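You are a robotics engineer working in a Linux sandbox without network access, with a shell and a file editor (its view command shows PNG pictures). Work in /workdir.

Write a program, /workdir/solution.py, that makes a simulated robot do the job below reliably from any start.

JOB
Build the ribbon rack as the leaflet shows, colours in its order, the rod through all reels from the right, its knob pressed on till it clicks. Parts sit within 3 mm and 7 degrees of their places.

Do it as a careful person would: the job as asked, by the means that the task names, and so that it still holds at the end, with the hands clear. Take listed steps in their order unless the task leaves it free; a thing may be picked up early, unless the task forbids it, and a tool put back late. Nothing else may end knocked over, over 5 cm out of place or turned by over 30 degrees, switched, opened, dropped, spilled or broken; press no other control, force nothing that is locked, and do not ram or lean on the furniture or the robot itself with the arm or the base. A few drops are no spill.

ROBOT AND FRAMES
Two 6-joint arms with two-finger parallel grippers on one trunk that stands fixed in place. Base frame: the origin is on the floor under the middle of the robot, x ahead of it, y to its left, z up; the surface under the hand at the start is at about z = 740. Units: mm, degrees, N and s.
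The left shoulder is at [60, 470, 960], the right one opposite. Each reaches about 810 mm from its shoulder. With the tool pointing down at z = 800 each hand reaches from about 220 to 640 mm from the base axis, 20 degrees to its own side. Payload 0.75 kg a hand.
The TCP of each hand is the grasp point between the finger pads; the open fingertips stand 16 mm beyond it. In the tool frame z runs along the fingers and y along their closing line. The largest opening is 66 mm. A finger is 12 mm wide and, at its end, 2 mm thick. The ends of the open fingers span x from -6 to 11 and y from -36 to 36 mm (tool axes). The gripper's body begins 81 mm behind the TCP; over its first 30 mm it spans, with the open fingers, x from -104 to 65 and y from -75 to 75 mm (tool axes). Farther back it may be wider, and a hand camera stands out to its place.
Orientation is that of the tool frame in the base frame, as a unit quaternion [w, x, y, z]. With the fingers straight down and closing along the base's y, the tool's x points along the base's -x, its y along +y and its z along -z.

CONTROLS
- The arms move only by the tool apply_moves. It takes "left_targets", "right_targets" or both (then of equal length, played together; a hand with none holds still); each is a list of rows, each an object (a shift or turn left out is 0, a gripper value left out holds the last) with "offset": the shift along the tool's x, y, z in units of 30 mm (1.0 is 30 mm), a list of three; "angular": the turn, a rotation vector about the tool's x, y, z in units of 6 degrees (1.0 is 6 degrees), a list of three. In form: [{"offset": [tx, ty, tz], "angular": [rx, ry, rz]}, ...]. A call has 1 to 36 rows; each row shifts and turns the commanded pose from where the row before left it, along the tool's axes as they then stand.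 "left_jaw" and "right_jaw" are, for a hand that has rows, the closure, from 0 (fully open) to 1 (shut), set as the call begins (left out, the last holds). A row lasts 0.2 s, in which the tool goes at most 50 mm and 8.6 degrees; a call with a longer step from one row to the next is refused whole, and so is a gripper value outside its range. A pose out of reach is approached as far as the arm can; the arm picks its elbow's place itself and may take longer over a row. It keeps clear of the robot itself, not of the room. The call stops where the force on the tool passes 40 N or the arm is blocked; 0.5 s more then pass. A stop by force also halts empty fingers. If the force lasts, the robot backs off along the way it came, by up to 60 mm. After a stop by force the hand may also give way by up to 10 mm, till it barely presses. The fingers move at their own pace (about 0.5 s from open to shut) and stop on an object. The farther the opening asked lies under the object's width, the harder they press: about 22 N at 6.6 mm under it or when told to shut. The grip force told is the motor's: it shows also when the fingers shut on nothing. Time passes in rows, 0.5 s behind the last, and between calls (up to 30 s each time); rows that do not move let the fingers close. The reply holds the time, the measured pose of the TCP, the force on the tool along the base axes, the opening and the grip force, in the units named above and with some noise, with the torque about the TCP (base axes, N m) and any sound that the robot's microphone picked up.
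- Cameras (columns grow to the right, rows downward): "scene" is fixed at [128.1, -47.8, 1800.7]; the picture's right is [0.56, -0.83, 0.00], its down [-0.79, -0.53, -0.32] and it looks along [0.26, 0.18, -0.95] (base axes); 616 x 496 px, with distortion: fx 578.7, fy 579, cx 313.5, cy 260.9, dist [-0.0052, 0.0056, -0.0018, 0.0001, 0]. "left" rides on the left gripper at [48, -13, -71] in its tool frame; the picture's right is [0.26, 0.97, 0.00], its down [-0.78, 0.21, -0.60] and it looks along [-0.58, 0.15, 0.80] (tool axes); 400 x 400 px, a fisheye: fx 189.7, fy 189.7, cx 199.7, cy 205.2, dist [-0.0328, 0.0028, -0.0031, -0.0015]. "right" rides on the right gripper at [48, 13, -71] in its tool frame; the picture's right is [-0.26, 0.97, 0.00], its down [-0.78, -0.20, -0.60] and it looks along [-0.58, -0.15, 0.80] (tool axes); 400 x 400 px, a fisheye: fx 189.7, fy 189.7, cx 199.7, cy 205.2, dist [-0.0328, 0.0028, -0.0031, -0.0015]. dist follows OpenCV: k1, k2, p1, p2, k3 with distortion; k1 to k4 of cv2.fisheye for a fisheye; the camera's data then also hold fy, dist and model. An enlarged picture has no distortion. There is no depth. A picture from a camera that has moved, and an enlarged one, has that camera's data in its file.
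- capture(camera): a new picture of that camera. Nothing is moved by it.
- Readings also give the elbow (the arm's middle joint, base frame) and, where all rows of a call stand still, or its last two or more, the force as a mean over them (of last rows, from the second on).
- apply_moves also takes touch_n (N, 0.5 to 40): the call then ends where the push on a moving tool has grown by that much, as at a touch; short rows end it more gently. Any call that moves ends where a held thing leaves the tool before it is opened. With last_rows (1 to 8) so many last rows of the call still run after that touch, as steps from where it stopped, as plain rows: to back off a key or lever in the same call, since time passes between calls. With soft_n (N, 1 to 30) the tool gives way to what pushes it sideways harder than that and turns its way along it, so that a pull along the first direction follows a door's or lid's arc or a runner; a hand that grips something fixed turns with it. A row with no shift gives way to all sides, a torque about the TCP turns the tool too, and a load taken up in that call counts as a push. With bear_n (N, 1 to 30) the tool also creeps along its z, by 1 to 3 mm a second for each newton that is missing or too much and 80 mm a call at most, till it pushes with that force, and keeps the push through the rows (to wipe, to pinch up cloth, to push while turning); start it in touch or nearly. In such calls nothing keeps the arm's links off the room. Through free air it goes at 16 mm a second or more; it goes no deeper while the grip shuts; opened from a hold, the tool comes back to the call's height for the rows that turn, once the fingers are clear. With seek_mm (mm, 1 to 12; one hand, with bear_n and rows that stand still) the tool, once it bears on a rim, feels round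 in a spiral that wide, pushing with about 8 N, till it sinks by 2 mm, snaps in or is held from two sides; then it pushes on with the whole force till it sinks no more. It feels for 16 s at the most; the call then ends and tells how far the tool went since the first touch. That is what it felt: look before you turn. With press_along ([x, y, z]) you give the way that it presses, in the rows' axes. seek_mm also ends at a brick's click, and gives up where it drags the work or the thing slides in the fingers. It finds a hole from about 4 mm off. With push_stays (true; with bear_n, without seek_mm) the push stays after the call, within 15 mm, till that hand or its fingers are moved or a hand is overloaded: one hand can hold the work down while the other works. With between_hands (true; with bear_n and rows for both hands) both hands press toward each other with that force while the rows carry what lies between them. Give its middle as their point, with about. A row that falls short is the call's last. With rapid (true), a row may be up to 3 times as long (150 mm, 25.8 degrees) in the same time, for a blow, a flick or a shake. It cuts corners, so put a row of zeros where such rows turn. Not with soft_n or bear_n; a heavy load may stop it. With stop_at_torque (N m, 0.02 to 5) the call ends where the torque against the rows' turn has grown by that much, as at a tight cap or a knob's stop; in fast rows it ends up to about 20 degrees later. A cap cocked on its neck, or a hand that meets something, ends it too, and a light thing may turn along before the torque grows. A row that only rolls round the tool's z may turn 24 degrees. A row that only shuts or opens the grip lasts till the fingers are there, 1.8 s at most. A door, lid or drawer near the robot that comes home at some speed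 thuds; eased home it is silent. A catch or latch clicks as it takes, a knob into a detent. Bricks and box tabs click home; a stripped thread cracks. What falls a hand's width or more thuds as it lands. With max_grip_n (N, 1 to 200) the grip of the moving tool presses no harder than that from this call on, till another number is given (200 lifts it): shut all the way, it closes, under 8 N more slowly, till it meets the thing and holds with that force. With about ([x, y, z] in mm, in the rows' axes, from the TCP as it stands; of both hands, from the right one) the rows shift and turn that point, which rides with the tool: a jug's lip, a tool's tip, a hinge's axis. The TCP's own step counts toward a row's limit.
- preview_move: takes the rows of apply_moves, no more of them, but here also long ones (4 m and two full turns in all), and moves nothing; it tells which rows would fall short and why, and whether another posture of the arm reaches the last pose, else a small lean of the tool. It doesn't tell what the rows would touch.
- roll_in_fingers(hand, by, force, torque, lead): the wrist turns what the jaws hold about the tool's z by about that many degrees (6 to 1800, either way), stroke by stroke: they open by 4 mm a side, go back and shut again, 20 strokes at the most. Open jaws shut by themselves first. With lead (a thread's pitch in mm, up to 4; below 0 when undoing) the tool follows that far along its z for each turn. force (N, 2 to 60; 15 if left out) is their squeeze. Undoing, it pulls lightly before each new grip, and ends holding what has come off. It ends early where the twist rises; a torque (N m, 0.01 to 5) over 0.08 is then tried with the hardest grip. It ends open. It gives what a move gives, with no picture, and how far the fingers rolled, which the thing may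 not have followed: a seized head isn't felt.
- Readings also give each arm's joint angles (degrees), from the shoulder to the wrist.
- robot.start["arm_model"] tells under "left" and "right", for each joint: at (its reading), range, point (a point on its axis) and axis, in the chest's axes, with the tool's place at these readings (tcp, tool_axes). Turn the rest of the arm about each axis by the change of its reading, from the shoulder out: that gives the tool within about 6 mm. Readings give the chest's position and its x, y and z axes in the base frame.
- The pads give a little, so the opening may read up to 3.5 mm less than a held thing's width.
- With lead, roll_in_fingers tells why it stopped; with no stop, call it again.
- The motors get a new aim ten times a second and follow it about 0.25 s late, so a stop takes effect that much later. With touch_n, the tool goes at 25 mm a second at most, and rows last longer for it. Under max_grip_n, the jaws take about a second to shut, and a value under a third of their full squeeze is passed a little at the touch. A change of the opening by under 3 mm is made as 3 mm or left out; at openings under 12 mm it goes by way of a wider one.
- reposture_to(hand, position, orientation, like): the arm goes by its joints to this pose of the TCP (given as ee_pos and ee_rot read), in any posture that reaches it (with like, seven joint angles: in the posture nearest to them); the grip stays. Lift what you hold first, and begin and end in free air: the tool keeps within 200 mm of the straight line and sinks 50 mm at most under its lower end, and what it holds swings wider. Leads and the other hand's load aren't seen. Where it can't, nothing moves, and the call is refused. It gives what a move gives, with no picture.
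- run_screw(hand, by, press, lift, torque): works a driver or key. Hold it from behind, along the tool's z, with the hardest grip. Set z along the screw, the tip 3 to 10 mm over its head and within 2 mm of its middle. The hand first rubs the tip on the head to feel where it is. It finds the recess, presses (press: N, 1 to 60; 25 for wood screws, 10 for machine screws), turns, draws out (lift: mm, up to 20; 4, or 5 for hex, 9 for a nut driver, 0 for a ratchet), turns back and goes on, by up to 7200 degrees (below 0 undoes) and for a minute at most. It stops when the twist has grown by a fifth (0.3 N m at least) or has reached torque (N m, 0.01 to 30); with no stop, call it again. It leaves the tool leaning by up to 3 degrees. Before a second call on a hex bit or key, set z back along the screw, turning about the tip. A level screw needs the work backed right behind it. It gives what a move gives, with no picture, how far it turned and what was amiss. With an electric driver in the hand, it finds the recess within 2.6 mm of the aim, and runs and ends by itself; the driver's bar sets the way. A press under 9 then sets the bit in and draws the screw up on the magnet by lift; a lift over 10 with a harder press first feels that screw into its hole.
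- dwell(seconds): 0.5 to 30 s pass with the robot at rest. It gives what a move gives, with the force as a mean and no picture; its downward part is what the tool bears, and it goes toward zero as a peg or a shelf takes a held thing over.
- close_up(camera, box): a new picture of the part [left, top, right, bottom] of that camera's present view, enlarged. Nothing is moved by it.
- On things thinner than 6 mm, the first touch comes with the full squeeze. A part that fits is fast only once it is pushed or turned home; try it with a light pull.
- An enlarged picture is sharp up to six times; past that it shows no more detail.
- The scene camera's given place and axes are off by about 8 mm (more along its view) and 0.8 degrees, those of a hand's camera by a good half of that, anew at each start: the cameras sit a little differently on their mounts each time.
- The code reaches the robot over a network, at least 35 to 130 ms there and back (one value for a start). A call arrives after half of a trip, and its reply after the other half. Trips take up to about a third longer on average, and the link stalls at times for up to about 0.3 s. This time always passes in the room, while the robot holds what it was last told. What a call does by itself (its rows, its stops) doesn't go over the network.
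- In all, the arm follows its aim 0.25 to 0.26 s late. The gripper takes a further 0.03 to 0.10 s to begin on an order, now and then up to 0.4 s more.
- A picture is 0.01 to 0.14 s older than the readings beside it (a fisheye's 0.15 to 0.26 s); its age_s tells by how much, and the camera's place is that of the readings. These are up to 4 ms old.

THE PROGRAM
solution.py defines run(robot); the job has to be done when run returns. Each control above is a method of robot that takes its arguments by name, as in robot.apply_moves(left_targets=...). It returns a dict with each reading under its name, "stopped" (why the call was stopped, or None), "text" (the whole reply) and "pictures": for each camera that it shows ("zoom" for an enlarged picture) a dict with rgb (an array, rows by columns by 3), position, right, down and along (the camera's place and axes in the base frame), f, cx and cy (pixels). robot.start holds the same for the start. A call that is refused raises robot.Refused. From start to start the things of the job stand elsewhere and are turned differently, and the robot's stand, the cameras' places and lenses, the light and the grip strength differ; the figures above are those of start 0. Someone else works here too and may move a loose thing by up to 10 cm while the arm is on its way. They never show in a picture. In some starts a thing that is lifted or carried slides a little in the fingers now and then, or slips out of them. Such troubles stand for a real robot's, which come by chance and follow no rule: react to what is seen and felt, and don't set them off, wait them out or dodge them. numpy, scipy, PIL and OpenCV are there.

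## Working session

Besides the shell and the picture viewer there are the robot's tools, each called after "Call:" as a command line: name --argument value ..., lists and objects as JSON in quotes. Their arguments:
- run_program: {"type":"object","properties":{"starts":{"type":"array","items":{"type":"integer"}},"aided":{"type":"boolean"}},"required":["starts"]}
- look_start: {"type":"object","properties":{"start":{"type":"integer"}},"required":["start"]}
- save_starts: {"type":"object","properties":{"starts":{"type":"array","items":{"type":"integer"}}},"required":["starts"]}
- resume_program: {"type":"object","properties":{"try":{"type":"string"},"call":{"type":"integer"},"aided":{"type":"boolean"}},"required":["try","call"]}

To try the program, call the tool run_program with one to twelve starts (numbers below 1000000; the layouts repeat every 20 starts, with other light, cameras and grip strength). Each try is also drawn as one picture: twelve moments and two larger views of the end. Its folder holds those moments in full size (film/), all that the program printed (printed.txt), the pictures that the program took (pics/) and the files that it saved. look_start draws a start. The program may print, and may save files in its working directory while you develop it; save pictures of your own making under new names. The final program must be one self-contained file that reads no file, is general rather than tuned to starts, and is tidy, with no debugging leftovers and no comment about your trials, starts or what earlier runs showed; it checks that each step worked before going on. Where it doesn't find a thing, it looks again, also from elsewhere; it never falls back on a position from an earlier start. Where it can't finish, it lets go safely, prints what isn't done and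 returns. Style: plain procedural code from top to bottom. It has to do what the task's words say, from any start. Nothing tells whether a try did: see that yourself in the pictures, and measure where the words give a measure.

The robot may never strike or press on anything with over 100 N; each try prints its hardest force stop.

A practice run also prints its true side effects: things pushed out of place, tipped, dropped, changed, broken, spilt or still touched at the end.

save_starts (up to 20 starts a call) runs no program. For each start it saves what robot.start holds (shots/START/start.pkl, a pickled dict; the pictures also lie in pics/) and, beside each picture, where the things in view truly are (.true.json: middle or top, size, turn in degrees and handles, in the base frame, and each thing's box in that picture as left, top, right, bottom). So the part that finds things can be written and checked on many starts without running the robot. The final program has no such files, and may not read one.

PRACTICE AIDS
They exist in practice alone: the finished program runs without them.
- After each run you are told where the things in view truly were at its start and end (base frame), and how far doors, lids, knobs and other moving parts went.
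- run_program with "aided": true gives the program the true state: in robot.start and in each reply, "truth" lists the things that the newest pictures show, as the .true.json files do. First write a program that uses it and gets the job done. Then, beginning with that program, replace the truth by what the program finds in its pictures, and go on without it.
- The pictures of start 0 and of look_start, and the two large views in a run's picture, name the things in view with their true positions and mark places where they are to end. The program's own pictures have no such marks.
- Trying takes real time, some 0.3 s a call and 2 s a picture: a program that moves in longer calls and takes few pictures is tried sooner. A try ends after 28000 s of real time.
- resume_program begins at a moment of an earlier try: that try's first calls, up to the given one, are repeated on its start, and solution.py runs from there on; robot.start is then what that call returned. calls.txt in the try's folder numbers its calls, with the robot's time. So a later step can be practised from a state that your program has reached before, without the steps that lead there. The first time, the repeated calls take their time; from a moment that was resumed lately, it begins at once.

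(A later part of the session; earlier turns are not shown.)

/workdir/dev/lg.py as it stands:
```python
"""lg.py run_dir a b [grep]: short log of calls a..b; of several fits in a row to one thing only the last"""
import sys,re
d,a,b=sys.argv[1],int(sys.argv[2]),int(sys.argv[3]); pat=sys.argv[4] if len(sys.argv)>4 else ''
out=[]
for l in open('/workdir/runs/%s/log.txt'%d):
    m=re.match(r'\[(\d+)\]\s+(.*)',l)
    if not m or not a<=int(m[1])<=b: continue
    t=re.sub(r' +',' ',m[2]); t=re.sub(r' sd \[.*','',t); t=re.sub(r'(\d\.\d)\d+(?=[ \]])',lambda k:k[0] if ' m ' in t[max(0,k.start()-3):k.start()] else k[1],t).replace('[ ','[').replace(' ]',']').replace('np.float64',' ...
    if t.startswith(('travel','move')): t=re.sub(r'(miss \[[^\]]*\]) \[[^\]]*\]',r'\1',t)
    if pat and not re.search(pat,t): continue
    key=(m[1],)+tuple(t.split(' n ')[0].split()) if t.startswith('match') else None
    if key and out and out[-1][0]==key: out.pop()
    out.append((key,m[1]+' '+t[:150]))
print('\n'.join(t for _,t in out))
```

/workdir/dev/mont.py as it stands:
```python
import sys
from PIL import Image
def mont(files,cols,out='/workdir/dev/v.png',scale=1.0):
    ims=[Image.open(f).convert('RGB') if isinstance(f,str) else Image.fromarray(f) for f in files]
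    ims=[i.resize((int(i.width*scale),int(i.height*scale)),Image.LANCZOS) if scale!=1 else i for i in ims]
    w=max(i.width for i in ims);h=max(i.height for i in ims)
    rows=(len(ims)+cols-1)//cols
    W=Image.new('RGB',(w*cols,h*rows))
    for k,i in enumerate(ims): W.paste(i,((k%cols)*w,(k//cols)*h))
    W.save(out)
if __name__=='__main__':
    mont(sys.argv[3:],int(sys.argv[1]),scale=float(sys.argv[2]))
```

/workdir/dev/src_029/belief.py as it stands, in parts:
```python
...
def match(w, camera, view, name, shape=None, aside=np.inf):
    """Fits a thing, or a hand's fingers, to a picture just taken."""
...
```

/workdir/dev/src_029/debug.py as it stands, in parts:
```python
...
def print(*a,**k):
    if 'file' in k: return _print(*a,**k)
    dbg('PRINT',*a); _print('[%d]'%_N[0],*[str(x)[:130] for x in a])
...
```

```bash
cd /workdir/dev; grep -H "STOPPED.*left the tool\|has slipped" ../runs/0{19,2}*/log.txt 2>/dev/null | grep STOPPED | cut -c9-80 | head -40; python3 lg.py 029_start52 55 100 "FIND|FOUND|TRUE|PRINT|DRAG|SHIFT|GRASP|move|settle|jaw|TEXT" | cut -c1-200
```

```text
020_start1/log.txt:[144] STOPPED stopped in row 5 (left hand): the held 
020_start3/log.txt:[204] STOPPED stopped in row 5 (left hand): the held 
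022_start14/log.txt:[95] STOPPED stopped in row 5 (left hand): the held 
022_start14/log.txt:[400] STOPPED stopped in row 5 (right hand): the hel
022_start4/log.txt:[173] STOPPED stopped in row 11 (left hand): the held
022_start5/log.txt:[36] STOPPED stopped in row 14 (right hand): the held
022_start6/log.txt:[286] STOPPED stopped in row 8 (right hand): the held
023_start1/log.txt:[91] STOPPED stopped in row 14 (left hand): the held 
023_start1/log.txt:[426] STOPPED stopped in row 6 (right hand): the held
023_start1/log.txt:[453] STOPPED stopped in row 7 (right hand): the held
023_start17/log.txt:[270] STOPPED stopped in row 9 (left hand): the held
026_start24/log.txt:[237] STOPPED stopped in row 3 (right hand): the hel
026_start26/log.txt:[51] STOPPED stopped in row 3 (right hand): the held
026_start27/log.txt:[120] STOPPED stopped in row 14 (left hand): the hel
026_start36/log.txt:[147] STOPPED stopped in row 18 (left hand): the hel
027_start40/log.txt:[62] STOPPED stopped in row 7 (left hand): the held 
027_start43/log.txt:[50] STOPPED stopped in row 21 (left hand): the held
027_start45/log.txt:[42] STOPPED stopped in row 13 (right hand): the hel
027_start53/log.txt:[126] STOPPED stopped in row 17 (left hand): the hel
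027_start58/log.txt:[43] STOPPED stopped in row 10 (left hand): the held
028_start43/log.txt:[54] STOPPED stopped in row 19 (left hand): the held
028_start52/log.txt:[383] STOPPED stopped in row 5 (left hand): the held
028_start71/log.txt:[63] STOPPED stopped in row 19 (right hand): the hel
029_start61/log.txt:[69] STOPPED stopped in row 5 (left hand): the held 
029_start65/log.txt:[47] STOPPED stopped in row 16 (right hand): the hel
029_start65/log.txt:[423] STOPPED stopped in row 5 (right hand): the hel
029_start71/log.txt:[66] STOPPED stopped in row 23 (right hand): the hel
55 settle left True 0 from [-0.4 0.0 1.1] [-0.1 0.2 -0.2] to [-0.4 0.0 1.1] [-0.1 0.2 -0.2]
56 jaw left 0 8.2 23.1
57 move left at [536.9 225.5 850.5] miss [1.7 -0.8 2.9] F [0.3, -1.0, -2.6] w 8.2
59 TEXT ['heard: thud']
61 PRINT Trouble while setting in the end 1: injected drop
62 PRINT Trouble while setting in the end 1: the end 1 has slipped out of the fingers
64 move left at [467. 35.4 916.2] miss [-0.6 0.0 2.5] F [0.7, -0.9, -1.4] w 10.0
65 FIND end 1
73 FOUND end 1 [517.6 32. 746.7] yaw 125.3 up [-1. 0.0 -0.0]
74 TRUE end 1 (([-6.5, -5.4, 2.3]), [562.0, 35.0, 744.0], -5.0, 90)
74 SHIFT none 1.7s
74 DRAG end 1 left [554.4 36.0 768.7] tool z [0.1 -0.5 -0.8] way [4.4 110.3 -0.] 3.6s
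77 move left at [552.3 36.1 779.4] miss [2.1 -0.2 0.9] F [-3.6, 2.2, 1.2] w 0.0
78 settle left True 1 from [2.1 -0.2 0.9] [-0.0 -0.4 0.1] to [0.8 -0.1 0.7] [0.1 -0.1 -0.0]
79 move left at [558. 137.4 767.6] miss [0.6 8.9 -6.3] F [5.2, -3.2, 2.0] w 0.0
79 PRINT Trouble while setting in the end 1: the end 1 is not where it was
81 move left at [556.1 139.1 813.2] miss [1.4 -1.8 4.5] F [0.1, -0.1, -2.4] w 10.0
82 FIND end 1
90 FOUND end 1 [520.2 131. 746.6] yaw 127.9 up [-1. 0.0 -0.0]
91 TRUE end 1 (([-5.9, -7.6, 2.1]), [564.0, 136.0, 744.0], -3.0, 90)
91 SHIFT none 1.1s
91 DRAG end 1 left [558.5 130.8 768.5] tool z [-0.0 -0.3 -0.9] way [61.9 211.5 -0.] 3.1s
94 move left at [557.4 130.1 780.2] miss [0.9 0.7 -0.2] F [0.9, 0.0, 1.5] w 0.0
94 settle left True 0 from [0.9 0.7 -0.2] [-0.0 0.1 0.0] to [0.9 0.7 -0.2] [-0.0 0.1 0.0]
96 move left at [618.8 330.4 764.2] miss [1.4 12.1 -3.3] F [-6.5, -2.3, 3.4] w 0.0
96 PRINT Trouble while setting in the end 1: the end 1 is not where it was
98 move left at [617.9 329.2 813.4] miss [0.5 1.1 0.9] F [1.2, -0.3, -2.2] w 10.0
99 FIND end 1
```

```bash
cd /workdir/dev; python3 lg.py 029_start52 100 232 "FOUND|TRUE|PRINT|DRAG|SHIFT|GRASP|jaw|TEXT|STEP" | cut -c1-170; R=../runs/029_start52; ls $R/film; python3 mont.py 4 0.6 $R/film/*
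```

```text
107 FOUND end 1 [586.1 298.2 744.8] yaw -73.1 up [-1. -0. -0.]
108 TRUE end 1 (([-3.2, -8.3, 0.8]), [622.0, 326.0, 744.0], 32.0, 90)
108 STEP setting in the end 1
108 SHIFT none 0.7s
108 DRAG end 1 left [616.3 315.6 765.2] tool z [-0. -0. -1.] way [1.2 202.2 -0.] 2.9s
113 PRINT Trouble while setting in the end 1: the end 1 is not where it was
124 FOUND end 1 [655.4 439.6 744.2] yaw -137.1 up [-1. 0.0 -0.0]
125 TRUE end 1 (([-1.6, -9. , -0.1]), [664.0, 486.0, 744.0], 81.0, 90)
125 STEP setting in the end 1
125 SHIFT none 1.2s
125 DRAG end 1 left [661.1 479.1 766.3] tool z [0.1 -0.3 -0.9] way [-42.3 43.0 -0.] 1.1s
129 PRINT Trouble while setting in the end 1: the end 1 is not where it was
140 FOUND end 1 [620.3 472.4 744.1] yaw -140.5 up [-1. 0.0 -0.0]
141 TRUE end 1 (([-0.9, -9.2, -0.2]), [628.0, 519.0, 744.0], 81.0, 90)
141 STEP setting in the end 1
141 SHIFT none 0.7s
141 DRAG end 1 left [624.6 507.7 764.2] tool z [-0. -0. -1.] way [-7.0 30.2 -0.] 0.7s
145 PRINT Trouble while setting in the end 1: the end 1 is not where it was
156 FOUND end 1 [618.2 491.7 743.9] yaw -109.8 up [-1. 0. -0.0]
157 TRUE end 1 (([0.3, -8.9, -0.4]), [625.0, 538.0, 744.0], 80.0, 90)
157 STEP setting in the end 1
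157 SHIFT none 0.7s
157 DRAG end 1 left [622.8 527.0 764.1] tool z [-0. -0. -1.] way [-45.2 10.9 -0.] 0.8s
161 PRINT Trouble while setting in the end 1: the end 1 is not where it was
172 FOUND end 1 [578.3 499.3 744.] yaw -111.1 up [-1. 0. -0.0]
173 TRUE end 1 (([-0.5, -8.4, -0.4]), [586.0, 545.0, 744.0], 80.0, 90)
173 STEP setting in the end 1
173 SHIFT end 1 left to [500. 502. 744.5] up [-1. 0. 0.] tool z [0. -0. -1.] 1.3s
173 GRASP left end 1 ease 8.4 z [-0. -0.0 -1.] y [0.9 -0.1 -0.]
178 jaw left 0 6.5 22.9
185 jaw left 14.5 14.6 0.0
187 SHIFT end 1 left to [500. 540. 740.] up [0. 0. 1.] tool z [-0.3 -0.6 -0.7] 1.1s
187 GRASP left end 1 ease 14.1 z [0. -0.7 -0.7] y [1. 0.0 -0.]
189 PRINT Trouble while setting in the end 1: the end 1 is not where it was
201 FOUND end 1 [416.9 526.4 744.] yaw -51.7 up [0.1 -0. 0.9]
202 TRUE end 1 (([-0. , -4.7, -2.4]), [414.0, 535.0, 784.0], -51.0, 8)
202 STEP setting in the end 1
203 GRASP left end 1 ease 19.8 z [0.5 0.3 -0.7] y [-0.6 0.7 -0.1]
208 jaw left 0 8.3 23.0
217 jaw left 25 25.2 0.0
219 STEP setting in the end 0
220 GRASP left end 0 ease 23.0 z [0.3 0.0 -0.9] y [-0.1 0.9 0.]
222 PRINT Trouble while setting in the end 0: the stand is not where it was
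00_0s.png
01_56s.png
02_115s.png
03_192s.png
04_322s.png
05_484s.png
06_756s.png
07_1044s.png
08_1291s.png
09_1511s.png
10_1862s.png
11_1990s.png
```

View /workdir/dev/v.png

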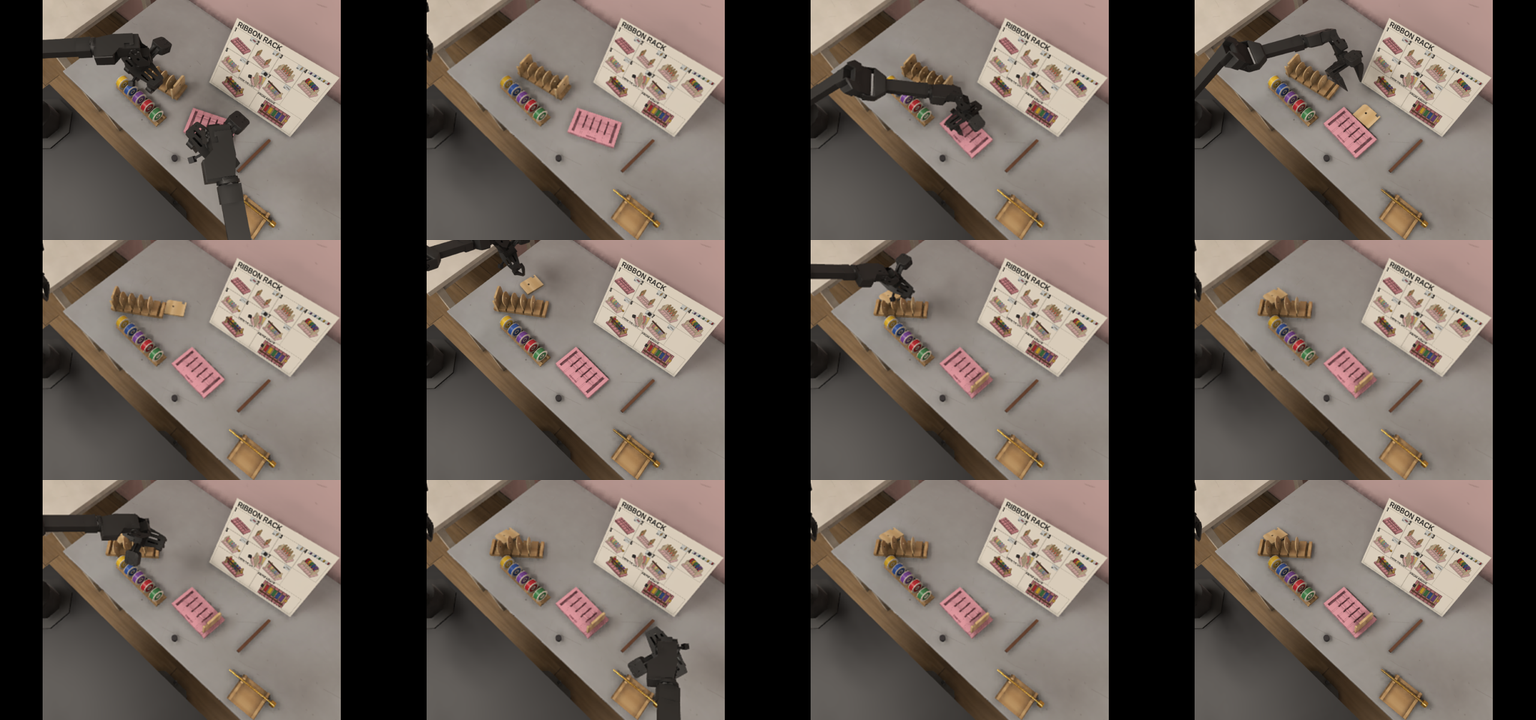

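```bash
cd /workdir/dev; python3 lg.py 029_start55 246 345 "FOUND|TRUE|PRINT|DRAG|SHIFT|GRASP|jaw|TEXT|STEP|SEAT|INJ" | cut -c1-170; echo; python3 lg.py 029_start76 338 420 "FIND|FOUND|TRUE|PRINT|DRAG|SHIFT|GRASP|jaw|TEXT|STEP|SEAT|INJ|likely 24|travel" | cut -c1-170 | head -40;  python3 lg.py 029_start61 420 445 "FIND|FOUND|TRUE|PRINT|INJ|likely|travel|TEXT" | cut -c1-170 | head -20
```

```text
247 jaw left 0 56.8 32.9
248 INJECT reel 2 row 9 of 29
250 TEXT ['heard: thud']
252 PRINT Trouble while setting in the reel 2: injected drop
253 PRINT Trouble while setting in the reel 2: the reel 2 has slipped out of the fingers
263 FOUND reel 2 [347.1 171.6 769.] yaw -139.1 up [0. 0. 1.]
264 TRUE reel 2 (([4.1, -6.4, 0.]), [343.0, 178.0, 769.0], 132.0, 90)
264 STEP setting in the reel 2
265 GRASP left reel 2 ease 23.0 z [-0.1 -0.0 -0.9] y [0.6 -0.7 0.]
273 jaw left 0 56.8 32.1
285 jaw left 66 65.9 0.0
287 SEAT reel 2 [0.0 -0.3 -0.6 -0. -0.4 0.7]
287 STEP setting in the reel 3
288 GRASP left reel 3 ease 23.0 z [0.0 0.2 -0.9] y [-0.9 0.2 0.]
296 jaw left 0 56.8 32.6
297 INJECT reel 3 row 8 of 28
301 PRINT Trouble while setting in the reel 3: injected drop
302 PRINT Trouble while setting in the reel 3: the reel 3 has slipped out of the fingers
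320 FOUND reel 3 [460.9 36.2 789.8] yaw -96.3 up [-0.0 0.0 1.]
321 TRUE reel 3 (([3.9, -393.8, 22.8]), [457.0, 430.0, 767.0], 107.0, 144)
321 STEP setting in the reel 3
322 GRASP left reel 3 ease 17.8 z [-0. -0.1 -0.9] y [0.9 -0.1 0.0]
331 jaw left 0 56.8 33.1
342 jaw left 66 65.9 0.0
344 SEAT reel 3 [0.2 0.0 -0.3 0. -0.2 -0.4]
344 STEP setting in the reel 4
345 GRASP left reel 4 ease 23.0 z [0.1 0.3 -0.9] y [-0.9 0.2 0.]

339 jaw left 0 56.8 33.2
340 INJECT reel 3 row 6 of 19
344 PRINT Trouble while setting in the reel 3: injected drop
345 PRINT Trouble while setting in the reel 3: the reel 3 has slipped out of the fingers
347 FIND reel 3
348 travel left at [215.1 530.4 1059.] miss [-0.0 -0.3 0.9] room 76 w 66.0 4.7s
353 travel left at [312.8 211.7 932.3] miss [0.1 -0.0 -0.0] room 134 w 66.0 7.1s
358 travel left at [348.3 301.1 930.8] miss [0.9 -0.4 1.3] room 115 w 66.0 2.1s
363 travel left at [348.9 80.1 933.] miss [0.3 0.5 -0.8] room 106 w 66.0 4.8s
367 travel left at [208.8 299.9 932.] miss [0.4 0.6 0.1] room 86 w 66.0 2.6s
372 travel left at [208.5 80.1 932.9] miss [0.8 0.4 -0.7] room 142 w 66.0 3.1s
377 travel left at [489.5 301.2 931.8] miss [-0.2 -0.5 0.3] room 119 w 66.0 4.5s
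382 travel left at [486.6 78.6 933.] miss [2.6 2.0 -0.7] room 29 w 66.0 2.8s
387 travel left at [215.7 529.8 1059.] miss [-0.6 0.2 0.9] room 76 w 66.0 6.3s
388 travel right at [348.6 -80.8 930.8] miss [0.6 0.2 1.4] room 106 w 65.9 6.5s
392 travel right at [209.7 -82.1 930.4] miss [-0.4 1.4 1.8] room 142 w 65.9 2.1s
397 travel right at [490.8 -81.8 932.9] miss [-1.5 1.1 -0.7] room 29 w 65.9 2.4s
402 travel right at [348.8 -300. 931.] miss [0.4 -0.6 1.2] room 115 w 65.9 2.2s
407 travel right at [209.8 -302. 931.6] miss [-0.5 1.4 0.5] room 86 w 65.9 1.7s
412 travel right at [490.6 -301.5 933.] miss [-1.3 0.8 -0.7] room 119 w 65.9 3.3s
418 TRUE reel 3 (([480., -426., 54.]), [205.0, 241.0, 768.0], 26.0, 86)
418 PRINT Trouble while setting in the reel 3: no camera shows the reel 3
420 FIND reel 3
423 INJECT reel 3 row 4 of 20
425 TEXT ['heard: thud']
427 PRINT Trouble while setting in the reel 3: injected drop
428 PRINT Trouble while setting in the reel 3: the reel 3 has slipped out of the fingers
430 FIND reel 3
431 travel left at [214. 529.9 1059.3] miss [1.0 0.0 0.6] room 76 w 66.0 3.2s
432 likely 48 22472 [] 0.0s
432 likely 76 145 [] 0.0s
432 likely 76 145 [] 0.0s
432 likely 76 145 [] 0.0s
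435 travel left at [199.3 299.2 931.9] miss [0.0 -1.5 0.3] room 85 w 66.0 4.7s
436 likely 48 22472 [] 0.0s
436 likely 76 145 [] 0.0s
436 likely 76 145 [] 0.0s
436 likely 76 145 [] 0.0s
440 travel left at [208.7 301.1 931.7] miss [0.5 -0.5 0.5] room 86 w 66.0 1.3s
441 likely 48 22472 [] 0.0s
441 likely 76 145 [] 0.0s
441 likely 76 145 [] 0.0s
441 likely 76 145 [] 0.0s
```

```bash
cd /workdir/dev; python3 lg.py 029_start76 347 372 "likely|match.*reel" | cut -c1-190 | head -40; python3 lg.py 029_start55 303 320 "likely|match.*reel 3|travel" | cut -c1-190 | head -30; A=../runs/029_start76; B=../runs/029_start55; ls $A | grep "ov_03[456]" | tr '\n' ' '; ls $B | grep "ov_03[01]" | tr '\n' ' '
```

```text
349 likely 48 22472 [(0.06, [215.0, 260.0, 752.0], -41), (0.06, [215.0, 260.0, 752.0], 0), (0.06, [205.0, 260.0, 769.0], 61)] 0.1s
349 likely 76 138 [(0.06, [205.0, 255.0, 769.0], 72), (0.06, [215.0, 245.0, 767.0], -84), (0.06, [210.0, 260.0, 769.0], 54)] 0.1s
349 likely 76 129 [] 0.0s
349 likely 76 145 [] 0.0s
349 likely 76 145 [] 0.0s
350 match scene reel 3 n 308 m 0.07 odd 16.6 chg [15.9 -4.1 4.6 0.0 26.4 4.8]
351 match scene reel 3 n 308 m 0.32 odd 1.2 chg [-15.2 -7.6 -4.8 0. 1.3 3.1]
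352 match scene reel 3 n 31 m 0.88 odd 0.8 chg [-31.4 0.4 -4.3 -0. -0.9 -0.2]
354 likely 48 22472 [] 0.0s
354 likely 76 79 [] 0.0s
354 likely 76 145 [] 0.0s
354 likely 76 145 [] 0.0s
355 match left reel 3 n 202 m 0.13 odd 13.1 chg [7.9 14.1 -16.1 0.0 16.6 3.8]
356 match left reel 3 n 48 m 0.14 odd 0.9 chg [17.0 4.5 0.9 -0.1 -4.3 -4.6]
357 match left reel 3 n 217 m 0.27 odd 1.0 chg [-6.4 11.0 1.3 0.0 5.4 -4.9]
359 likely 48 22472 [] 0.0s
359 likely 76 79 [] 0.0s
359 likely 76 145 [] 0.0s
359 likely 76 145 [] 0.0s
360 match left reel 3 None
361 match left reel 3 n 129 m 0.09 odd 6.5 chg [15.4 -14.3 -5.6 -0.1 -7.1 19.1]
362 match left reel 3 n 201 m 0.27 odd 0.2 chg [25.8 -0.8 0.8 -0. -0.3 0.1]
364 likely 48 22472 [] 0.0s
364 likely 76 145 [] 0.0s
364 likely 76 145 [] 0.0s
364 likely 76 145 [] 0.0s
365 match left reel 3 n 82 m 0.13 odd 9.9 chg [-3.3 1.7 -8.5 -0.1 -13.1 19.1]
365 match left reel 3 None
365 match left reel 3 n 82 m 0.13 odd 9.9 chg [-3.3 1.7 -8.5 -0.1 -13.1 19.1]
366 match left reel 3 n 33 m 0.45 odd 0.9 chg [-31.7 -0.3 -2.3 -0.0 4.1 -1.1]
368 likely 48 22472 [(0.04, [215.0, 235.0, 752.0], 167), (0.04, [215.0, 235.0, 752.0], -132), (0.04, [210.0, 235.0, 769.0], 61)] 0.3s
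368 likely 76 138 [(0.05, [205.0, 240.0, 771.0], 132), (0.05, [205.0, 240.0, 771.0], 114), (0.05, [205.0, 245.0, 771.0], 132)] 0.7s
368 likely 76 145 [] 0.0s
368 likely 76 145 [] 0.0s
368 likely 76 145 [] 0.0s
369 match left reel 3 None
370 match left reel 3 n 107 m 0.37 odd 0.5 chg [26.2 1.6 3.2 0. -0.7 0.4]
371 match left reel 3 n 46 m 0.31 odd 3.2 chg [-21.9 -0.3 -2.1 0.2 9.9 8.5]
305 travel left at [215.2 529.1 1059.9] miss [-0.1 0.9 0.0] room 76 w 65.7 3.0s
306 likely 48 22472 [(0.17, [460.0, 420.0, 771.0], -101), (0.17, [450.0, 430.0, 771.0], 91), (0.17, [465.0, 425.0, 771.0], 61)] 0.5s
306 likely 76 145 [(0.17, [460.0, 420.0, 768.0], -23), (0.16, [465.0, 430.0, 773.0], 58), (0.15, [455.0, 430.0, 771.0], 0)] 0.7s
306 likely 76 145 [(0.14, [460.0, 440.0, 764.0], -11), (0.11, [460.0, 440.0, 767.0], 0), (0.11, [460.0, 440.0, 771.0], 0)] 0.2s
306 likely 76 145 [] 0.0s
306 likely 76 145 [] 0.0s
307 match scene reel 3 n 304 m 0.21 odd 0.1 chg [-0.5 2.3 -0.2 -0. -0.1 -0.1]
308 match scene reel 3 n 285 m 0.07 odd 17.3 chg [-13.6 -5.7 3.7 0.0 -28.6 1.3]
309 match scene reel 3 n 303 m 0.06 odd 0.4 chg [28.7 -15.1 4.6 -0.1 -1.0 2.1]
310 match scene reel 3 n 198 m 0.75 odd 0.7 chg [-30.9 -1.9 3.4 0. 0.6 1.4]
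311 travel left at [297.6 283.7 931.6] miss [-0.6 -0.1 0.5] room 118 w 65.7 4.7s
312 likely 48 22472 [] 0.0s
312 likely 76 145 [] 0.0s
312 likely 76 145 [] 0.0s
312 likely 76 145 [] 0.0s
313 match left reel 3 n 88 m 0.08 odd 3.6 chg [35.8 -28.9 -4.8 -0.2 0.2 4.4]
314 match left reel 3 n 304 m 0.15 odd 12.9 chg [-7.3 -7.2 -9.0 0.1 -22.7 -2.4]
315 match left reel 3 n 86 m 0.49 odd 4.5 chg [-47.9 -8.9 11.4 0.0 -2.0 -1.0]
316 match left reel 3 n 82 m 0.49 odd 0.9 chg [-0.6 -0.3 0.4 -0.3 -0.0 0.0]
317 travel left at [439.7 80. 932.9] miss [-0.0 0.9 -0.4] room 99 w 65.7 2.6s
318 match left reel 3 n 119 m 0.59 odd 45.9 chg [14.5 7.5 -8.0 1.4 -0.2 0.9]
319 travel left at [484.5 104.6 921.8] miss [1.2 0.8 0.3] room 31 w 65.7 3.0s
320 match left reel 3 n 118 m 0.72 odd 19.4 chg [0.5 1.4 -3.9 -0.3 3.2 1.6]
ov_0349_s.jpg ov_0350_s.jpg ov_0351_s.jpg ov_0352_s.jpg ov_0354_l.jpg ov_0355_l.jpg ov_0356_l.jpg ov_0357_l.jpg ov_0359_l.jpg ov_0361_l.jpg ov_0362_l.jpg ov_0364_l.jpg ov_0365_l.jpg ov_0366_l.jpg ov_0368_l.jpg ov_0306_s.jpg ov_0307_s.jpg ov_0308_s.jpg ov_0309_s.jpg ov_0310_s.jpg ov_0312_l.jpg ov_0313_l.jpg ov_0314_l.jpg ov_0315_l.jpg ov_0316_l.jpg ov_0318_l.jpg 
```

```bash
cd /workdir/dev; A=../runs/029_start76; B=../runs/029_start55; python3 mont.py 3 0.6 $A/ov_0349_s.jpg $A/ov_0368_l.jpg $A/ov_0354_l.jpg $B/ov_0306_s.jpg $B/ov_0307_s.jpg $B/ov_0312_l.jpg
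```

```text
(no output)
```

View /workdir/dev/v.png

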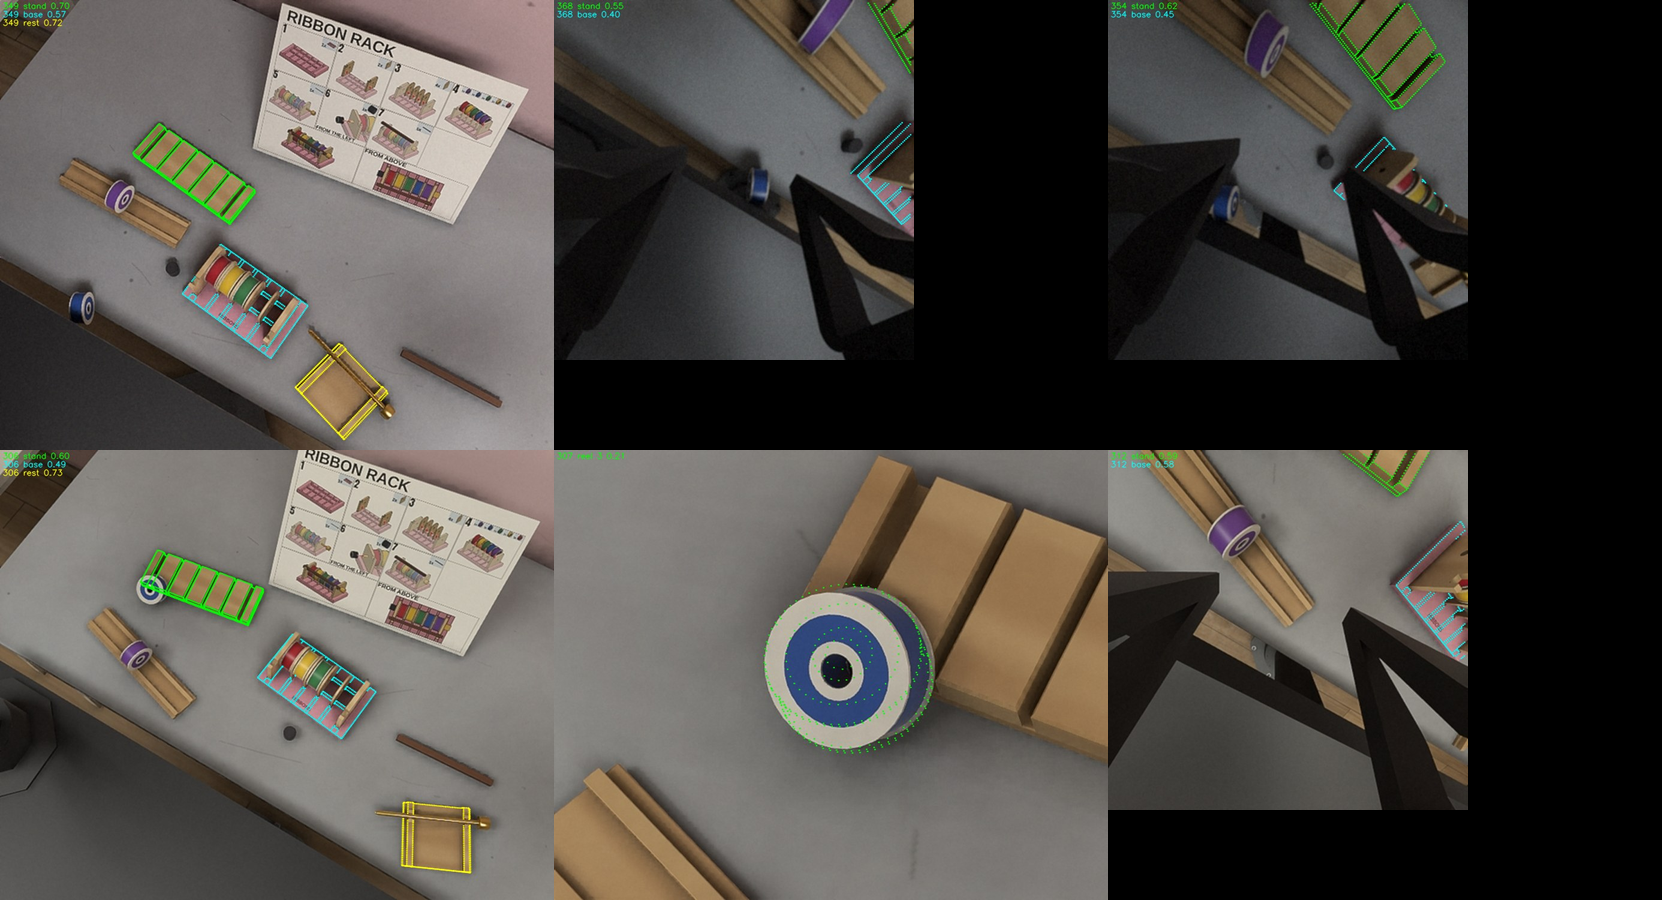

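```bash
cd /workdir/dev; P="FOUND|TRUE|PRINT|DRAG|SHIFT|GRASP|jaw|TEXT|INJ"; python3 lg.py 029_start57 246 560 "$P" | cut -c1-150; echo; python3 lg.py 029_start64 460 530 "$P|move" | cut -c1-150;  echo; python3 lg.py 029_start79 118 380 "$P|SEAT" | cut -c1-150
```

```text
246 jaw left 0 2.9 32.9
247 INJECT divider 0 row 6 of 13
251 PRINT Trouble while setting in the divider 0: injected drop
252 PRINT Trouble while setting in the divider 0: the divider 0 has slipped out of the fingers
274 FOUND divider 0 [430.6 104.8 750.8] yaw -104.4 up [-0.3 0.0 0.9]
275 TRUE divider 0 (([-73.9, -171.8, 1.9]), [498.0, 265.0, 783.0], -96.0, 0)
276 GRASP left divider 0 ease 22.3 z [0.5 0.1 -0.8] y [0.2 0.9 0.3]
278 PRINT Trouble while setting in the divider 0: the divider 0 is not where it was
301 FOUND divider 0 [413.1 82.8 817.5] yaw -104.5 up [-0.3 0.2 -0.9]
302 TRUE divider 0 (([-90.9, -167.8, 1.5]), [498.0, 265.0, 783.0], -96.0, 0)
302 SHIFT divider 0 left to [471.6 481.7 770.] up [0. 1. 0.] tool z [-0.7 0.4 -0.5] 2.2s
302 GRASP left divider 0 ease 22.3 z [0.3 0.2 -0.9] y [-0.2 -0.9 -0.3]
306 PRINT Trouble while setting in the divider 0: the divider 0 is not where it was
329 FOUND divider 0 [411. 82.5 818.6] yaw -104.5 up [-0.3 0.2 -0.9]
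330 TRUE divider 0 (([-91.7, -168.2, 2.3]), [498.0, 265.0, 783.0], -96.0, 0)
330 SHIFT divider 0 left to [471.6 481.7 770.] up [0. 1. 0.] tool z [-0.7 0.4 -0.5] 1.6s
330 GRASP left divider 0 ease 22.3 z [0.3 0.2 -0.8] y [-0.2 -0.9 -0.3]
334 PRINT Trouble while setting in the divider 0: the divider 0 is not where it was
348 FOUND divider 0 [487.5 234.6 749.] yaw -95.1 up [-0.4 0.2 0.8]
349 TRUE divider 0 (([-19.9, -44.5, -1.6]), [498.0, 265.0, 783.0], -96.0, 0)
350 GRASP left divider 0 ease 22.2 z [0.6 0.2 -0.7] y [0.0 0.9 0.4]
352 PRINT Trouble while setting in the divider 0: the divider 0 is not where it was
461 FOUND divider 0 [739.1 151.9 769.9] yaw -93.1 up [-0. 1. -0.0]
462 TRUE divider 0 (([-1.4, 6.9, -0.3]), [704.0, 147.0, 770.0], -94.0, 90)
462 SHIFT none 1.0s
462 DRAG divider 0 left [695.1 160.1 816.6] tool z [0.5 -0.4 -0.6] way [-82.6 206.1 -0.] 1.0s
467 PRINT Trouble while setting in the divider 0: the divider 0 is not where it was
489 FOUND divider 0 [428.2 104.7 749.8] yaw -104.4 up [-0.3 0.0 0.9]
490 TRUE divider 0 (([-74.6, -172.3, 1.]), [498.0, 265.0, 783.0], -96.0, 0)
491 GRASP left divider 0 ease 22.3 z [0.4 0.2 -0.8] y [0.2 0.9 0.3]
493 PRINT Trouble while setting in the divider 0: the divider 0 is not where it was
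515 FOUND divider 0 [405. 101.9 771.9] yaw -104.5 up [-0.3 -0.2 0.9]
516 TRUE divider 0 (([-86.9, -177.4, 21.9]), [498.0, 265.0, 783.0], -96.0, 0)
517 GRASP left divider 0 ease 22.3 z [0.2 0.3 -0.9] y [0.2 0.9 0.3]
521 PRINT Trouble while setting in the divider 0: the divider 0 is not where it was
534 FOUND divider 0 [529.4 192.6 762.9] yaw -129.0 up [-1. 0.0 0.0]
535 TRUE divider 0 (([-5. , -69.3, -18.6]), [498.0, 265.0, 783.0], -96.0, 0)
535 SHIFT divider 0 left to [620. 323.4 742.] up [-1. 0. 0.] tool z [0. -0. -1.] 1.3s
535 GRASP left divider 0 ease 13.8 z [-0.0 -0.0 -1.] y [0.0 0.9 -0.0]
548 jaw left 0 0.0 25.3
548 PRINT Trouble while setting in the divider 0: the divider 0 is not where it was
552 PRINT Not done: setting in the divider 0, setting in the divider 1, setting in the divider 2, setting in the divider 3, setting in the reel 0, set

460 jaw right 0 22.7 28.0
461 move right at [397.1 -368.6 800.1] miss [1.3 0.6 1.6] F [0.2, -0.4, -2.9] w 22.7
461 INJECT rod row 3 of 7
465 PRINT Trouble while threading the rod: injected drop
467 PRINT Trouble while threading the rod: the rod has slipped out of the fingers
470 move right at [415.8 -300.4 862.] miss [1.1 -0.2 1.9] F [-0.5, 0.2, -2.4] w 10.0
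478 FOUND rod [490.8 -323.4 752.9] yaw -78.4 up [0.0 -0. 1.]
479 TRUE rod (([5.1, -1. , 0.3]), [469.0, -241.0, 748.0], 15.0, 93)
480 GRASP right rod ease 23.0 z [-0.0 0.3 -0.9] y [-0.9 -0.2 0.]
483 move right at [495. -332.5 771.3] miss [-2.6 -0.9 -7.6] F [-5.0, -1.1, 16.4] w 40.8
483 PRINT Trouble while threading the rod: the rod is not where it was
486 move right at [493. -332.1 820.1] miss [1.0 -0.4 1.4] F [-0.3, -0.1, -1.7] w 51.3
494 FOUND rod [491. -323.1 753.8] yaw -78.3 up [0.0 -0.0 1.]
495 TRUE rod (([5.1, -0.8, 0.8]), [469.0, -241.0, 748.0], 15.0, 93)
496 GRASP right rod ease 22.9 z [-0.1 0.3 -0.9] y [-0.9 -0.2 0.0]
499 move right at [494.9 -333.4 772.2] miss [-1.9 0.1 -8.1] F [-3.0, -1.1, 14.9] w 41.0
499 PRINT Trouble while threading the rod: the rod is not where it was
502 move right at [495.3 -332.8 821.1] miss [1.1 -0.1 1.4] F [0.2, 0.6, -2.0] w 51.8
510 FOUND rod [490.8 -323.2 752.7] yaw -78.3 up [0.0 -0.0 1.]
511 TRUE rod (([5. , -0.8, 0.2]), [469.0, -241.0, 748.0], 15.0, 93)
512 GRASP right rod ease 22.9 z [-0.1 0.3 -0.9] y [-0.9 -0.2 0.0]
515 move right at [495.5 -333.5 771.7] miss [-2.6 0.2 -7.8] F [-3.1, -2.1, 14.7] w 40.8
515 PRINT Trouble while threading the rod: the rod is not where it was
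518 move right at [495.8 -333.1 820.9] miss [1.0 -0.0 1.2] F [0.0, 0.0, -2.0] w 51.8
526 FOUND rod [490.9 -323. 752.7] yaw -78.3 up [0.0 -0.0 1.]
527 TRUE rod (([5.1, -0.6, 0.3]), [469.0, -241.0, 748.0], 15.0, 93)
528 GRASP right rod ease 22.9 z [-0.1 0.3 -0.9] y [-0.9 -0.2 0.0]

118 jaw left 0 2.9 30.5
119 INJECT divider 1 row 9 of 16
123 PRINT Trouble while setting in the divider 1: injected drop
124 PRINT Trouble while setting in the divider 1: the divider 1 has slipped out of the fingers
134 FOUND divider 1 [593.6 118.6 741.3] yaw 77.2 up [-1. -0.0 -0.]
135 TRUE divider 1 (([-4.9, -2.7, -0.8]), [562.0, 120.0, 742.0], 8.0, 90)
135 SHIFT divider 1 left to [600. 400. 740.] up [0. 0. 1.] tool z [0.7 -0. -0.6] 2.7s
135 GRASP left divider 1 ease 5.6 z [0.6 0.0 -0.7] y [-0.0 1. 0.0]
142 jaw left 0 58.8 29.6
143 PRINT Trouble while setting in the divider 1: the left hand has no free way
146 SHIFT divider 1 left to [600. 400. 740.] up [0. 0. 1.] tool z [0.7 0. -0.6] 1.1s
146 PRINT Trouble while setting in the divider 1: the left hand has no free way
149 SHIFT divider 1 left to [600. 400. 740.] up [0. 0. 1.] tool z [0.7 0. -0.6] 0.5s
155 jaw left 66 66.0 0.2
157 PRINT Trouble while setting in the divider 1: the divider 1 is not where it was
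169 FOUND divider 1 [598.1 401.6 741.6] yaw -99.6 up [-1. -0.0 -0.]
170 TRUE divider 1 (([-3.4, -1.4, -0.5]), [638.0, 403.0, 742.0], -164.0, 90)
170 SHIFT divider 1 left to [620. 363.4 742.] up [-1. 0. 0.] tool z [0. 0. -1.] 5.0s
170 GRASP left divider 1 ease 5.6 z [-0. -0.0 -1.] y [0. 1. -0.0]
178 jaw left 0 59.3 29.8
184 jaw left 66 66.0 0.1
186 SHIFT divider 1 left to [620. 400. 740.] up [0. 0. 1.] tool z [0.6 0.3 -0.6] 3.3s
186 GRASP left divider 1 ease 11.9 z [0. -0.6 -0.7] y [-1. 0. -0.]
199 jaw left 0 59.0 30.0
205 jaw left 66 66.0 0.0
208 GRASP left divider 1 ease 23.0 z [0.1 -0.3 -0.9] y [0.8 0.5 -0.]
214 jaw left 0 2.9 29.8
224 jaw left 20 19.9 0.1
226 SEAT divider 1 [0.0 0.6 -0.3 0.0 -0.1 0.1]
227 GRASP left divider 2 ease 23.0 z [0.3 -0.1 -0.9] y [0.4 0.8 0.]
232 jaw left 0 2.9 30.0
233 INJECT divider 2 row 13 of 18
237 PRINT Trouble while setting in the divider 2: injected drop
238 PRINT Trouble while setting in the divider 2: the divider 2 has slipped out of the fingers
248 FOUND divider 2 [455. -13.9 762.3] yaw 157.3 up [-1. -0.0 0.0]
249 TRUE divider 2 (([-1.3, -8.7, -20.4]), [421.0, 4.0, 785.0], -105.0, 4)
250 SHIFT none 0.9s
250 PRINT Trouble while setting in the divider 2: the divider 2 is not where it was
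259 FOUND divider 2 [445.7 304.2 754.4] yaw -76.2 up [-1. -0.0 0.0]
260 TRUE divider 2 (([-10.9, -9.7, -27.2]), [489.0, 297.0, 783.0], -117.0, 0)
260 SHIFT none 2.5s
260 PRINT Trouble while setting in the divider 2: the divider 2 is not where it was
271 FOUND divider 2 [518.9 265.7 752.7] yaw 147.2 up [-1. -0.0 0.0]
272 TRUE divider 2 (([-2.6, -14.7, -28.2]), [489.0, 297.0, 783.0], -117.0, 0)
272 SHIFT none 0.6s
272 PRINT Trouble while setting in the divider 2: the divider 2 is not where it was
284 FOUND divider 2 [445. 304.1 752.8] yaw 30.8 up [-0.9 0.0 0.0]
285 TRUE divider 2 (([-11.5, -9.4, -28.1]), [489.0, 297.0, 783.0], -117.0, 0)
285 SHIFT none 1.1s
285 PRINT Trouble while setting in the divider 2: the divider 2 is not where it was
297 FOUND divider 2 [517. 267.2 760.7] yaw -108.5 up [-1. 0.0 -0.]
298 TRUE divider 2 (([-4.5, -13. , -22.4]), [489.0, 297.0, 783.0], -117.0, 0)
298 SHIFT divider 2 left to [348.3 341.7 742.] up [-1. 0. 0.] tool z [-0.3 -0.1 -0.9] 1.4s
298 GRASP left divider 2 ease 5.7 z [0.3 -0.1 -0.9] y [0.4 0.8 -0.0]
305 jaw left 0 2.9 30.5
305 PRINT Trouble while setting in the divider 2: the divider 2 is not where it was
316 FOUND divider 2 [449.3 296.8 764.4] yaw 72.9 up [-1. 0.0 -0.]
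317 TRUE divider 2 (([-7.3, -14.1, -18.7]), [489.0, 294.0, 783.0], -117.0, 0)
317 SHIFT divider 2 left to [348.3 341.7 742.] up [-1. 0. 0.] tool z [-0.3 -0.1 -0.9] 3.3s
317 GRASP left divider 2 ease 19.3 z [-0.3 0.1 -0.9] y [0.4 0.8 0.0]
330 jaw left 0 2.9 29.5
330 PRINT Trouble while setting in the divider 2: the divider 2 is not where it was
350 FOUND divider 2 [460.6 -19.3 752.9] yaw 132.6 up [-1. -0.0 0.0]
351 TRUE divider 2 (([4.2, -14.1, -30.9]), [421.0, 4.0, 785.0], -105.0, 4)
352 SHIFT none 1.4s
352 PRINT Trouble while setting in the divider 2: the divider 2 is not where it was
370 FOUND divider 2 [461. -12.9 764.6] yaw -15.1 up [-0.9 0. -0.1]
371 TRUE divider 2 (([5. , -7.6, -25.]), [421.0, 4.0, 785.0], -105.0, 4)
372 SHIFT none 0.7s
372 PRINT Trouble while setting in the divider 2: the divider 2 is not where it was
374 PRINT Not done: setting in the divider 2, setting in the divider 3, setting in the reel 0, setting in the reel 1, setting in the reel 2, setting i
```

```bash
cd /workdir/dev; cat > t_conf.py <<'E'
import re,glob,sys,numpy as np
for d in sorted(sum((glob.glob('/workdir/runs/%s_*'%r) for r in sys.argv[1:]),[])):
    L=open(d+'/log.txt').read().split('\n')
    for i,l in enumerate(L):
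        m=re.match(r'\[(\d+)\]\s+TRUE (.*?) \(array\(\[(.*?)\]\)',l)
        if not m or 'FOUND' not in L[i-1]: continue
        name=m[2]; off=np.array([float(x) for x in m[3].split(',')]); n=int(m[1])
        views={}
        for k in range(i-1,0,-1):
            mm=re.match(r'\[(\d+)\]\s+match (\w+) %s n (\d+) m (\S+) odd (\S+)'%name,L[k])
            if mm and int(mm[1]) not in views: views[int(mm[1])]=(mm[2][0],mm[3],mm[4],mm[5])
            if len(views)>=4: break
        print(d[-11:],n,'%-9s'%name,'BAD ' if np.linalg.norm(off)>16 else 'ok  ',' | '.join('%d%s n%s %s o%s'%(k,*v) for k,v in sorted(views.items())))
E
python3 t_conf.py 029 | grep -v "start52\|start64 [45]" 
```

```text
029_start42 86 end 1     ok   80s n304 0.63 o54.5 | 81s n312 0.63 o0.8 | 83r n269 0.58 o0.9 | 85r n289 0.57 o4.3
029_start42 301 reel 4    ok   294l n282 0.78 o3.9 | 295l n282 0.76 o1.4 | 298l n274 0.78 o0.3 | 300l n291 0.77 o0.6
029_start42 387 knob      ok   381s n116 0.60 o0.4 | 382s n116 0.60 o0.4 | 384l n116 0.65 o3.0 | 386l n115 0.75 o1.4
029_start55 100 end 0     ok   94s n274 0.61 o3.9 | 95s n282 0.61 o0.3 | 97l n273 0.65 o4.2 | 99l n278 0.61 o7.4
029_start55 264 reel 2    ok   258s n309 0.70 o1.5 | 259s n309 0.70 o1.1 | 261l n300 0.73 o0.7 | 263l n300 0.68 o0.3
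029_start55 321 reel 3    BAD  315l n86 0.49 o4.5 | 316l n82 0.49 o0.9 | 318l n119 0.59 o45.9 | 320l n118 0.72 o19.4
029_start57 103 end 1     BAD  86l n169 0.50 o11.9 | 87l n147 0.47 o0.2 | 100r n267 0.48 o47.9 | 102r n206 0.52 o17.6
029_start57 135 end 1     ok   129s n315 0.70 o11.4 | 130s n315 0.70 o0.2 | 132l n271 0.74 o1.1 | 134l n304 0.71 o1.5
029_start57 198 end 0     ok   192s n296 0.69 o10.3 | 193s n296 0.69 o1.7 | 195l n296 0.65 o0.3 | 197l n256 0.71 o1.1
029_start57 275 divider 0 BAD  268s n175 0.70 o1.3 | 270l n129 0.17 o4.7 | 272l n161 0.38 o13.4 | 274l n132 0.66 o24.0
029_start57 302 divider 0 BAD  295s n175 0.74 o1.4 | 297l n139 0.22 o39.7 | 299l n173 0.51 o39.1 | 301l n153 0.60 o40.4
029_start57 330 divider 0 BAD  323s n250 0.71 o0.9 | 325l n187 0.19 o12.8 | 327l n171 0.50 o32.8 | 329l n157 0.60 o40.0
029_start57 349 divider 0 BAD  342s n144 0.51 o4.1 | 344l n157 0.33 o10.5 | 346l n125 0.52 o22.6 | 348l n122 0.79 o9.5
029_start57 462 divider 0 ok   456l n131 0.68 o1.9 | 457l n128 0.67 o0.7 | 459l n172 0.70 o0.9 | 461l n175 0.71 o0.4
029_start57 490 divider 0 BAD  483s n161 0.72 o0.3 | 485l n162 0.27 o28.2 | 487l n159 0.50 o11.2 | 489l n114 0.64 o15.0
029_start57 516 divider 0 BAD  509s n220 0.72 o2.4 | 511l n176 0.25 o10.5 | 513l n180 0.47 o14.4 | 515l n179 0.61 o7.0
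029_start57 535 divider 0 BAD  528s n174 0.46 o1.7 | 530l n163 0.55 o18.3 | 532l n127 0.34 o20.6 | 534l n69 0.63 o29.5
029_start60 112 divider 0 ok   106s n140 0.73 o0.6 | 107s n140 0.72 o0.1 | 109l n177 0.78 o6.3 | 111l n178 0.66 o0.6
029_start60 302 reel 4    ok   296s n303 0.74 o0.1 | 297s n303 0.74 o0.1 | 299l n295 0.71 o2.7 | 301l n294 0.67 o1.3
029_start60 450 bar       ok   444s n313 0.73 o0.8 | 445s n314 0.59 o0.3 | 447r n303 0.82 o4.6 | 449r n304 0.78 o43.6
029_start61 83 end 1     ok   77s n290 0.63 o1.0 | 78s n289 0.61 o0.2 | 80l n279 0.70 o15.7 | 82l n246 0.63 o1.4
029_start61 124 end 0     ok   118s n293 0.63 o1.2 | 119s n293 0.62 o2.3 | 121l n285 0.70 o3.9 | 123l n256 0.64 o1.5
029_start61 167 divider 0 ok   161s n170 0.77 o5.2 | 162s n170 0.76 o0.7 | 164l n181 0.81 o0.7 | 166l n164 0.82 o0.4
029_start61 192 divider 0 ok   186s n207 0.78 o0.2 | 187s n207 0.79 o0.1 | 189l n147 0.84 o0.6 | 191l n183 0.80 o0.3
029_start61 330 reel 0    ok   324s n317 0.73 o1.8 | 325s n317 0.72 o1.3 | 327l n298 0.73 o0.9 | 329l n291 0.78 o0.6
029_start61 377 reel 1    ok   371s n305 0.74 o0.8 | 372s n305 0.74 o0.1 | 374l n300 0.77 o0.2 | 376l n300 0.72 o0.5
029_start64 103 end 1     ok   97s n332 0.62 o4.4 | 98s n332 0.61 o0.1 | 100l n320 0.61 o2.1 | 102l n246 0.62 o0.5
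029_start64 163 end 1     ok   157s n234 0.65 o2.7 | 158s n230 0.65 o0.1 | 160r n230 0.62 o0.7 | 162r n229 0.68 o0.4
029_start65 297 rod       ok   291s n204 0.76 o9.6 | 292s n207 0.75 o0.8 | 294r n205 0.66 o0.4 | 296r n204 0.68 o4.5
029_start65 366 knob      ok   360s n116 0.78 o0.7 | 361s n116 0.78 o0.9 | 363l n116 0.60 o1.6 | 365l n115 0.68 o1.5
029_start65 438 bar       ok   432s n302 0.79 o1.2 | 433s n302 0.79 o0.3 | 435r n283 0.71 o4.7 | 437r n292 0.73 o3.3
029_start73 174 divider 3 BAD  167s n162 0.64 o0.6 | 169l n163 0.29 o26.2 | 171l n172 0.48 o47.3 | 173l n127 0.59 o42.6
029_start73 191 divider 3 BAD  184s n154 0.72 o1.6 | 186l n158 0.52 o59.8 | 188l n115 0.23 o13.6 | 190l n152 0.59 o27.3
029_start73 209 divider 3 ok   203s n208 0.73 o1.6 | 204s n209 0.73 o0.8 | 206l n177 0.64 o0.6 | 208l n158 0.81 o0.8
029_start73 326 reel 4    ok   320s n356 0.77 o7.6 | 321s n377 0.77 o0.7 | 323l n303 0.69 o9.9 | 325l n297 0.78 o0.5
029_start73 426 knob      ok   420s n109 0.68 o2.5 | 421s n111 0.67 o1.3 | 423l n107 0.57 o8.3 | 425l n25 0.80 o5.3
029_start76 102 end 0     ok   96s n334 0.62 o9.5 | 97s n335 0.64 o0.3 | 99l n296 0.61 o0.7 | 101l n324 0.66 o1.5
029_start76 210 divider 3 ok   204s n173 0.70 o1.2 | 205s n173 0.70 o0.8 | 207l n158 0.73 o0.4 | 209l n170 0.74 o0.2
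029_start76 294 reel 1    ok   288l n304 0.61 o0.5 | 289l n304 0.61 o0.9 | 291l n271 0.60 o2.4 | 293l n298 0.67 o0.4
029_start79 135 divider 1 ok   129s n180 0.74 o4.9 | 130s n180 0.73 o0.3 | 132l n176 0.77 o0.3 | 134l n164 0.79 o0.5
029_start79 170 divider 1 ok   164s n190 0.75 o3.1 | 165s n190 0.75 o0.2 | 167l n159 0.80 o0.7 | 169l n146 0.84 o0.7
029_start79 249 divider 2 BAD  243s n175 0.49 o4.7 | 244s n174 0.49 o0.5 | 246r n43 0.78 o10.1 | 248r n153 0.48 o34.1
029_start79 260 divider 2 BAD  254s n33 0.82 o12.7 | 255s n123 0.53 o2.8 | 257l n67 0.68 o45.8 | 259l n95 0.45 o2.9
029_start79 272 divider 2 BAD  265s n27 0.84 o12.4 | 266s n31 0.75 o1.0 | 269l n94 0.59 o13.8 | 271l n40 0.38 o0.9
029_start79 285 divider 2 BAD  278s n33 0.83 o0.0 | 280l n72 0.83 o0.9 | 282l n122 0.21 o3.3 | 284l n72 0.65 o57.5
029_start79 298 divider 2 BAD  292s n34 0.79 o12.4 | 293s n92 0.54 o3.9 | 295l n40 0.68 o5.5 | 297l n70 0.59 o1.1
029_start79 317 divider 2 BAD  311s n55 0.69 o12.8 | 312s n97 0.49 o0.2 | 314l n39 0.64 o0.9 | 316l n97 0.52 o3.9
029_start79 351 divider 2 BAD  345s n174 0.49 o1.8 | 346s n173 0.50 o0.4 | 348r n120 0.65 o31.1 | 350r n12 0.67 o7.9
029_start79 371 divider 2 BAD  365s n66 0.84 o5.6 | 366s n89 0.81 o4.2 | 368r n29 0.75 o4.9 | 370r n116 0.68 o32.1
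```

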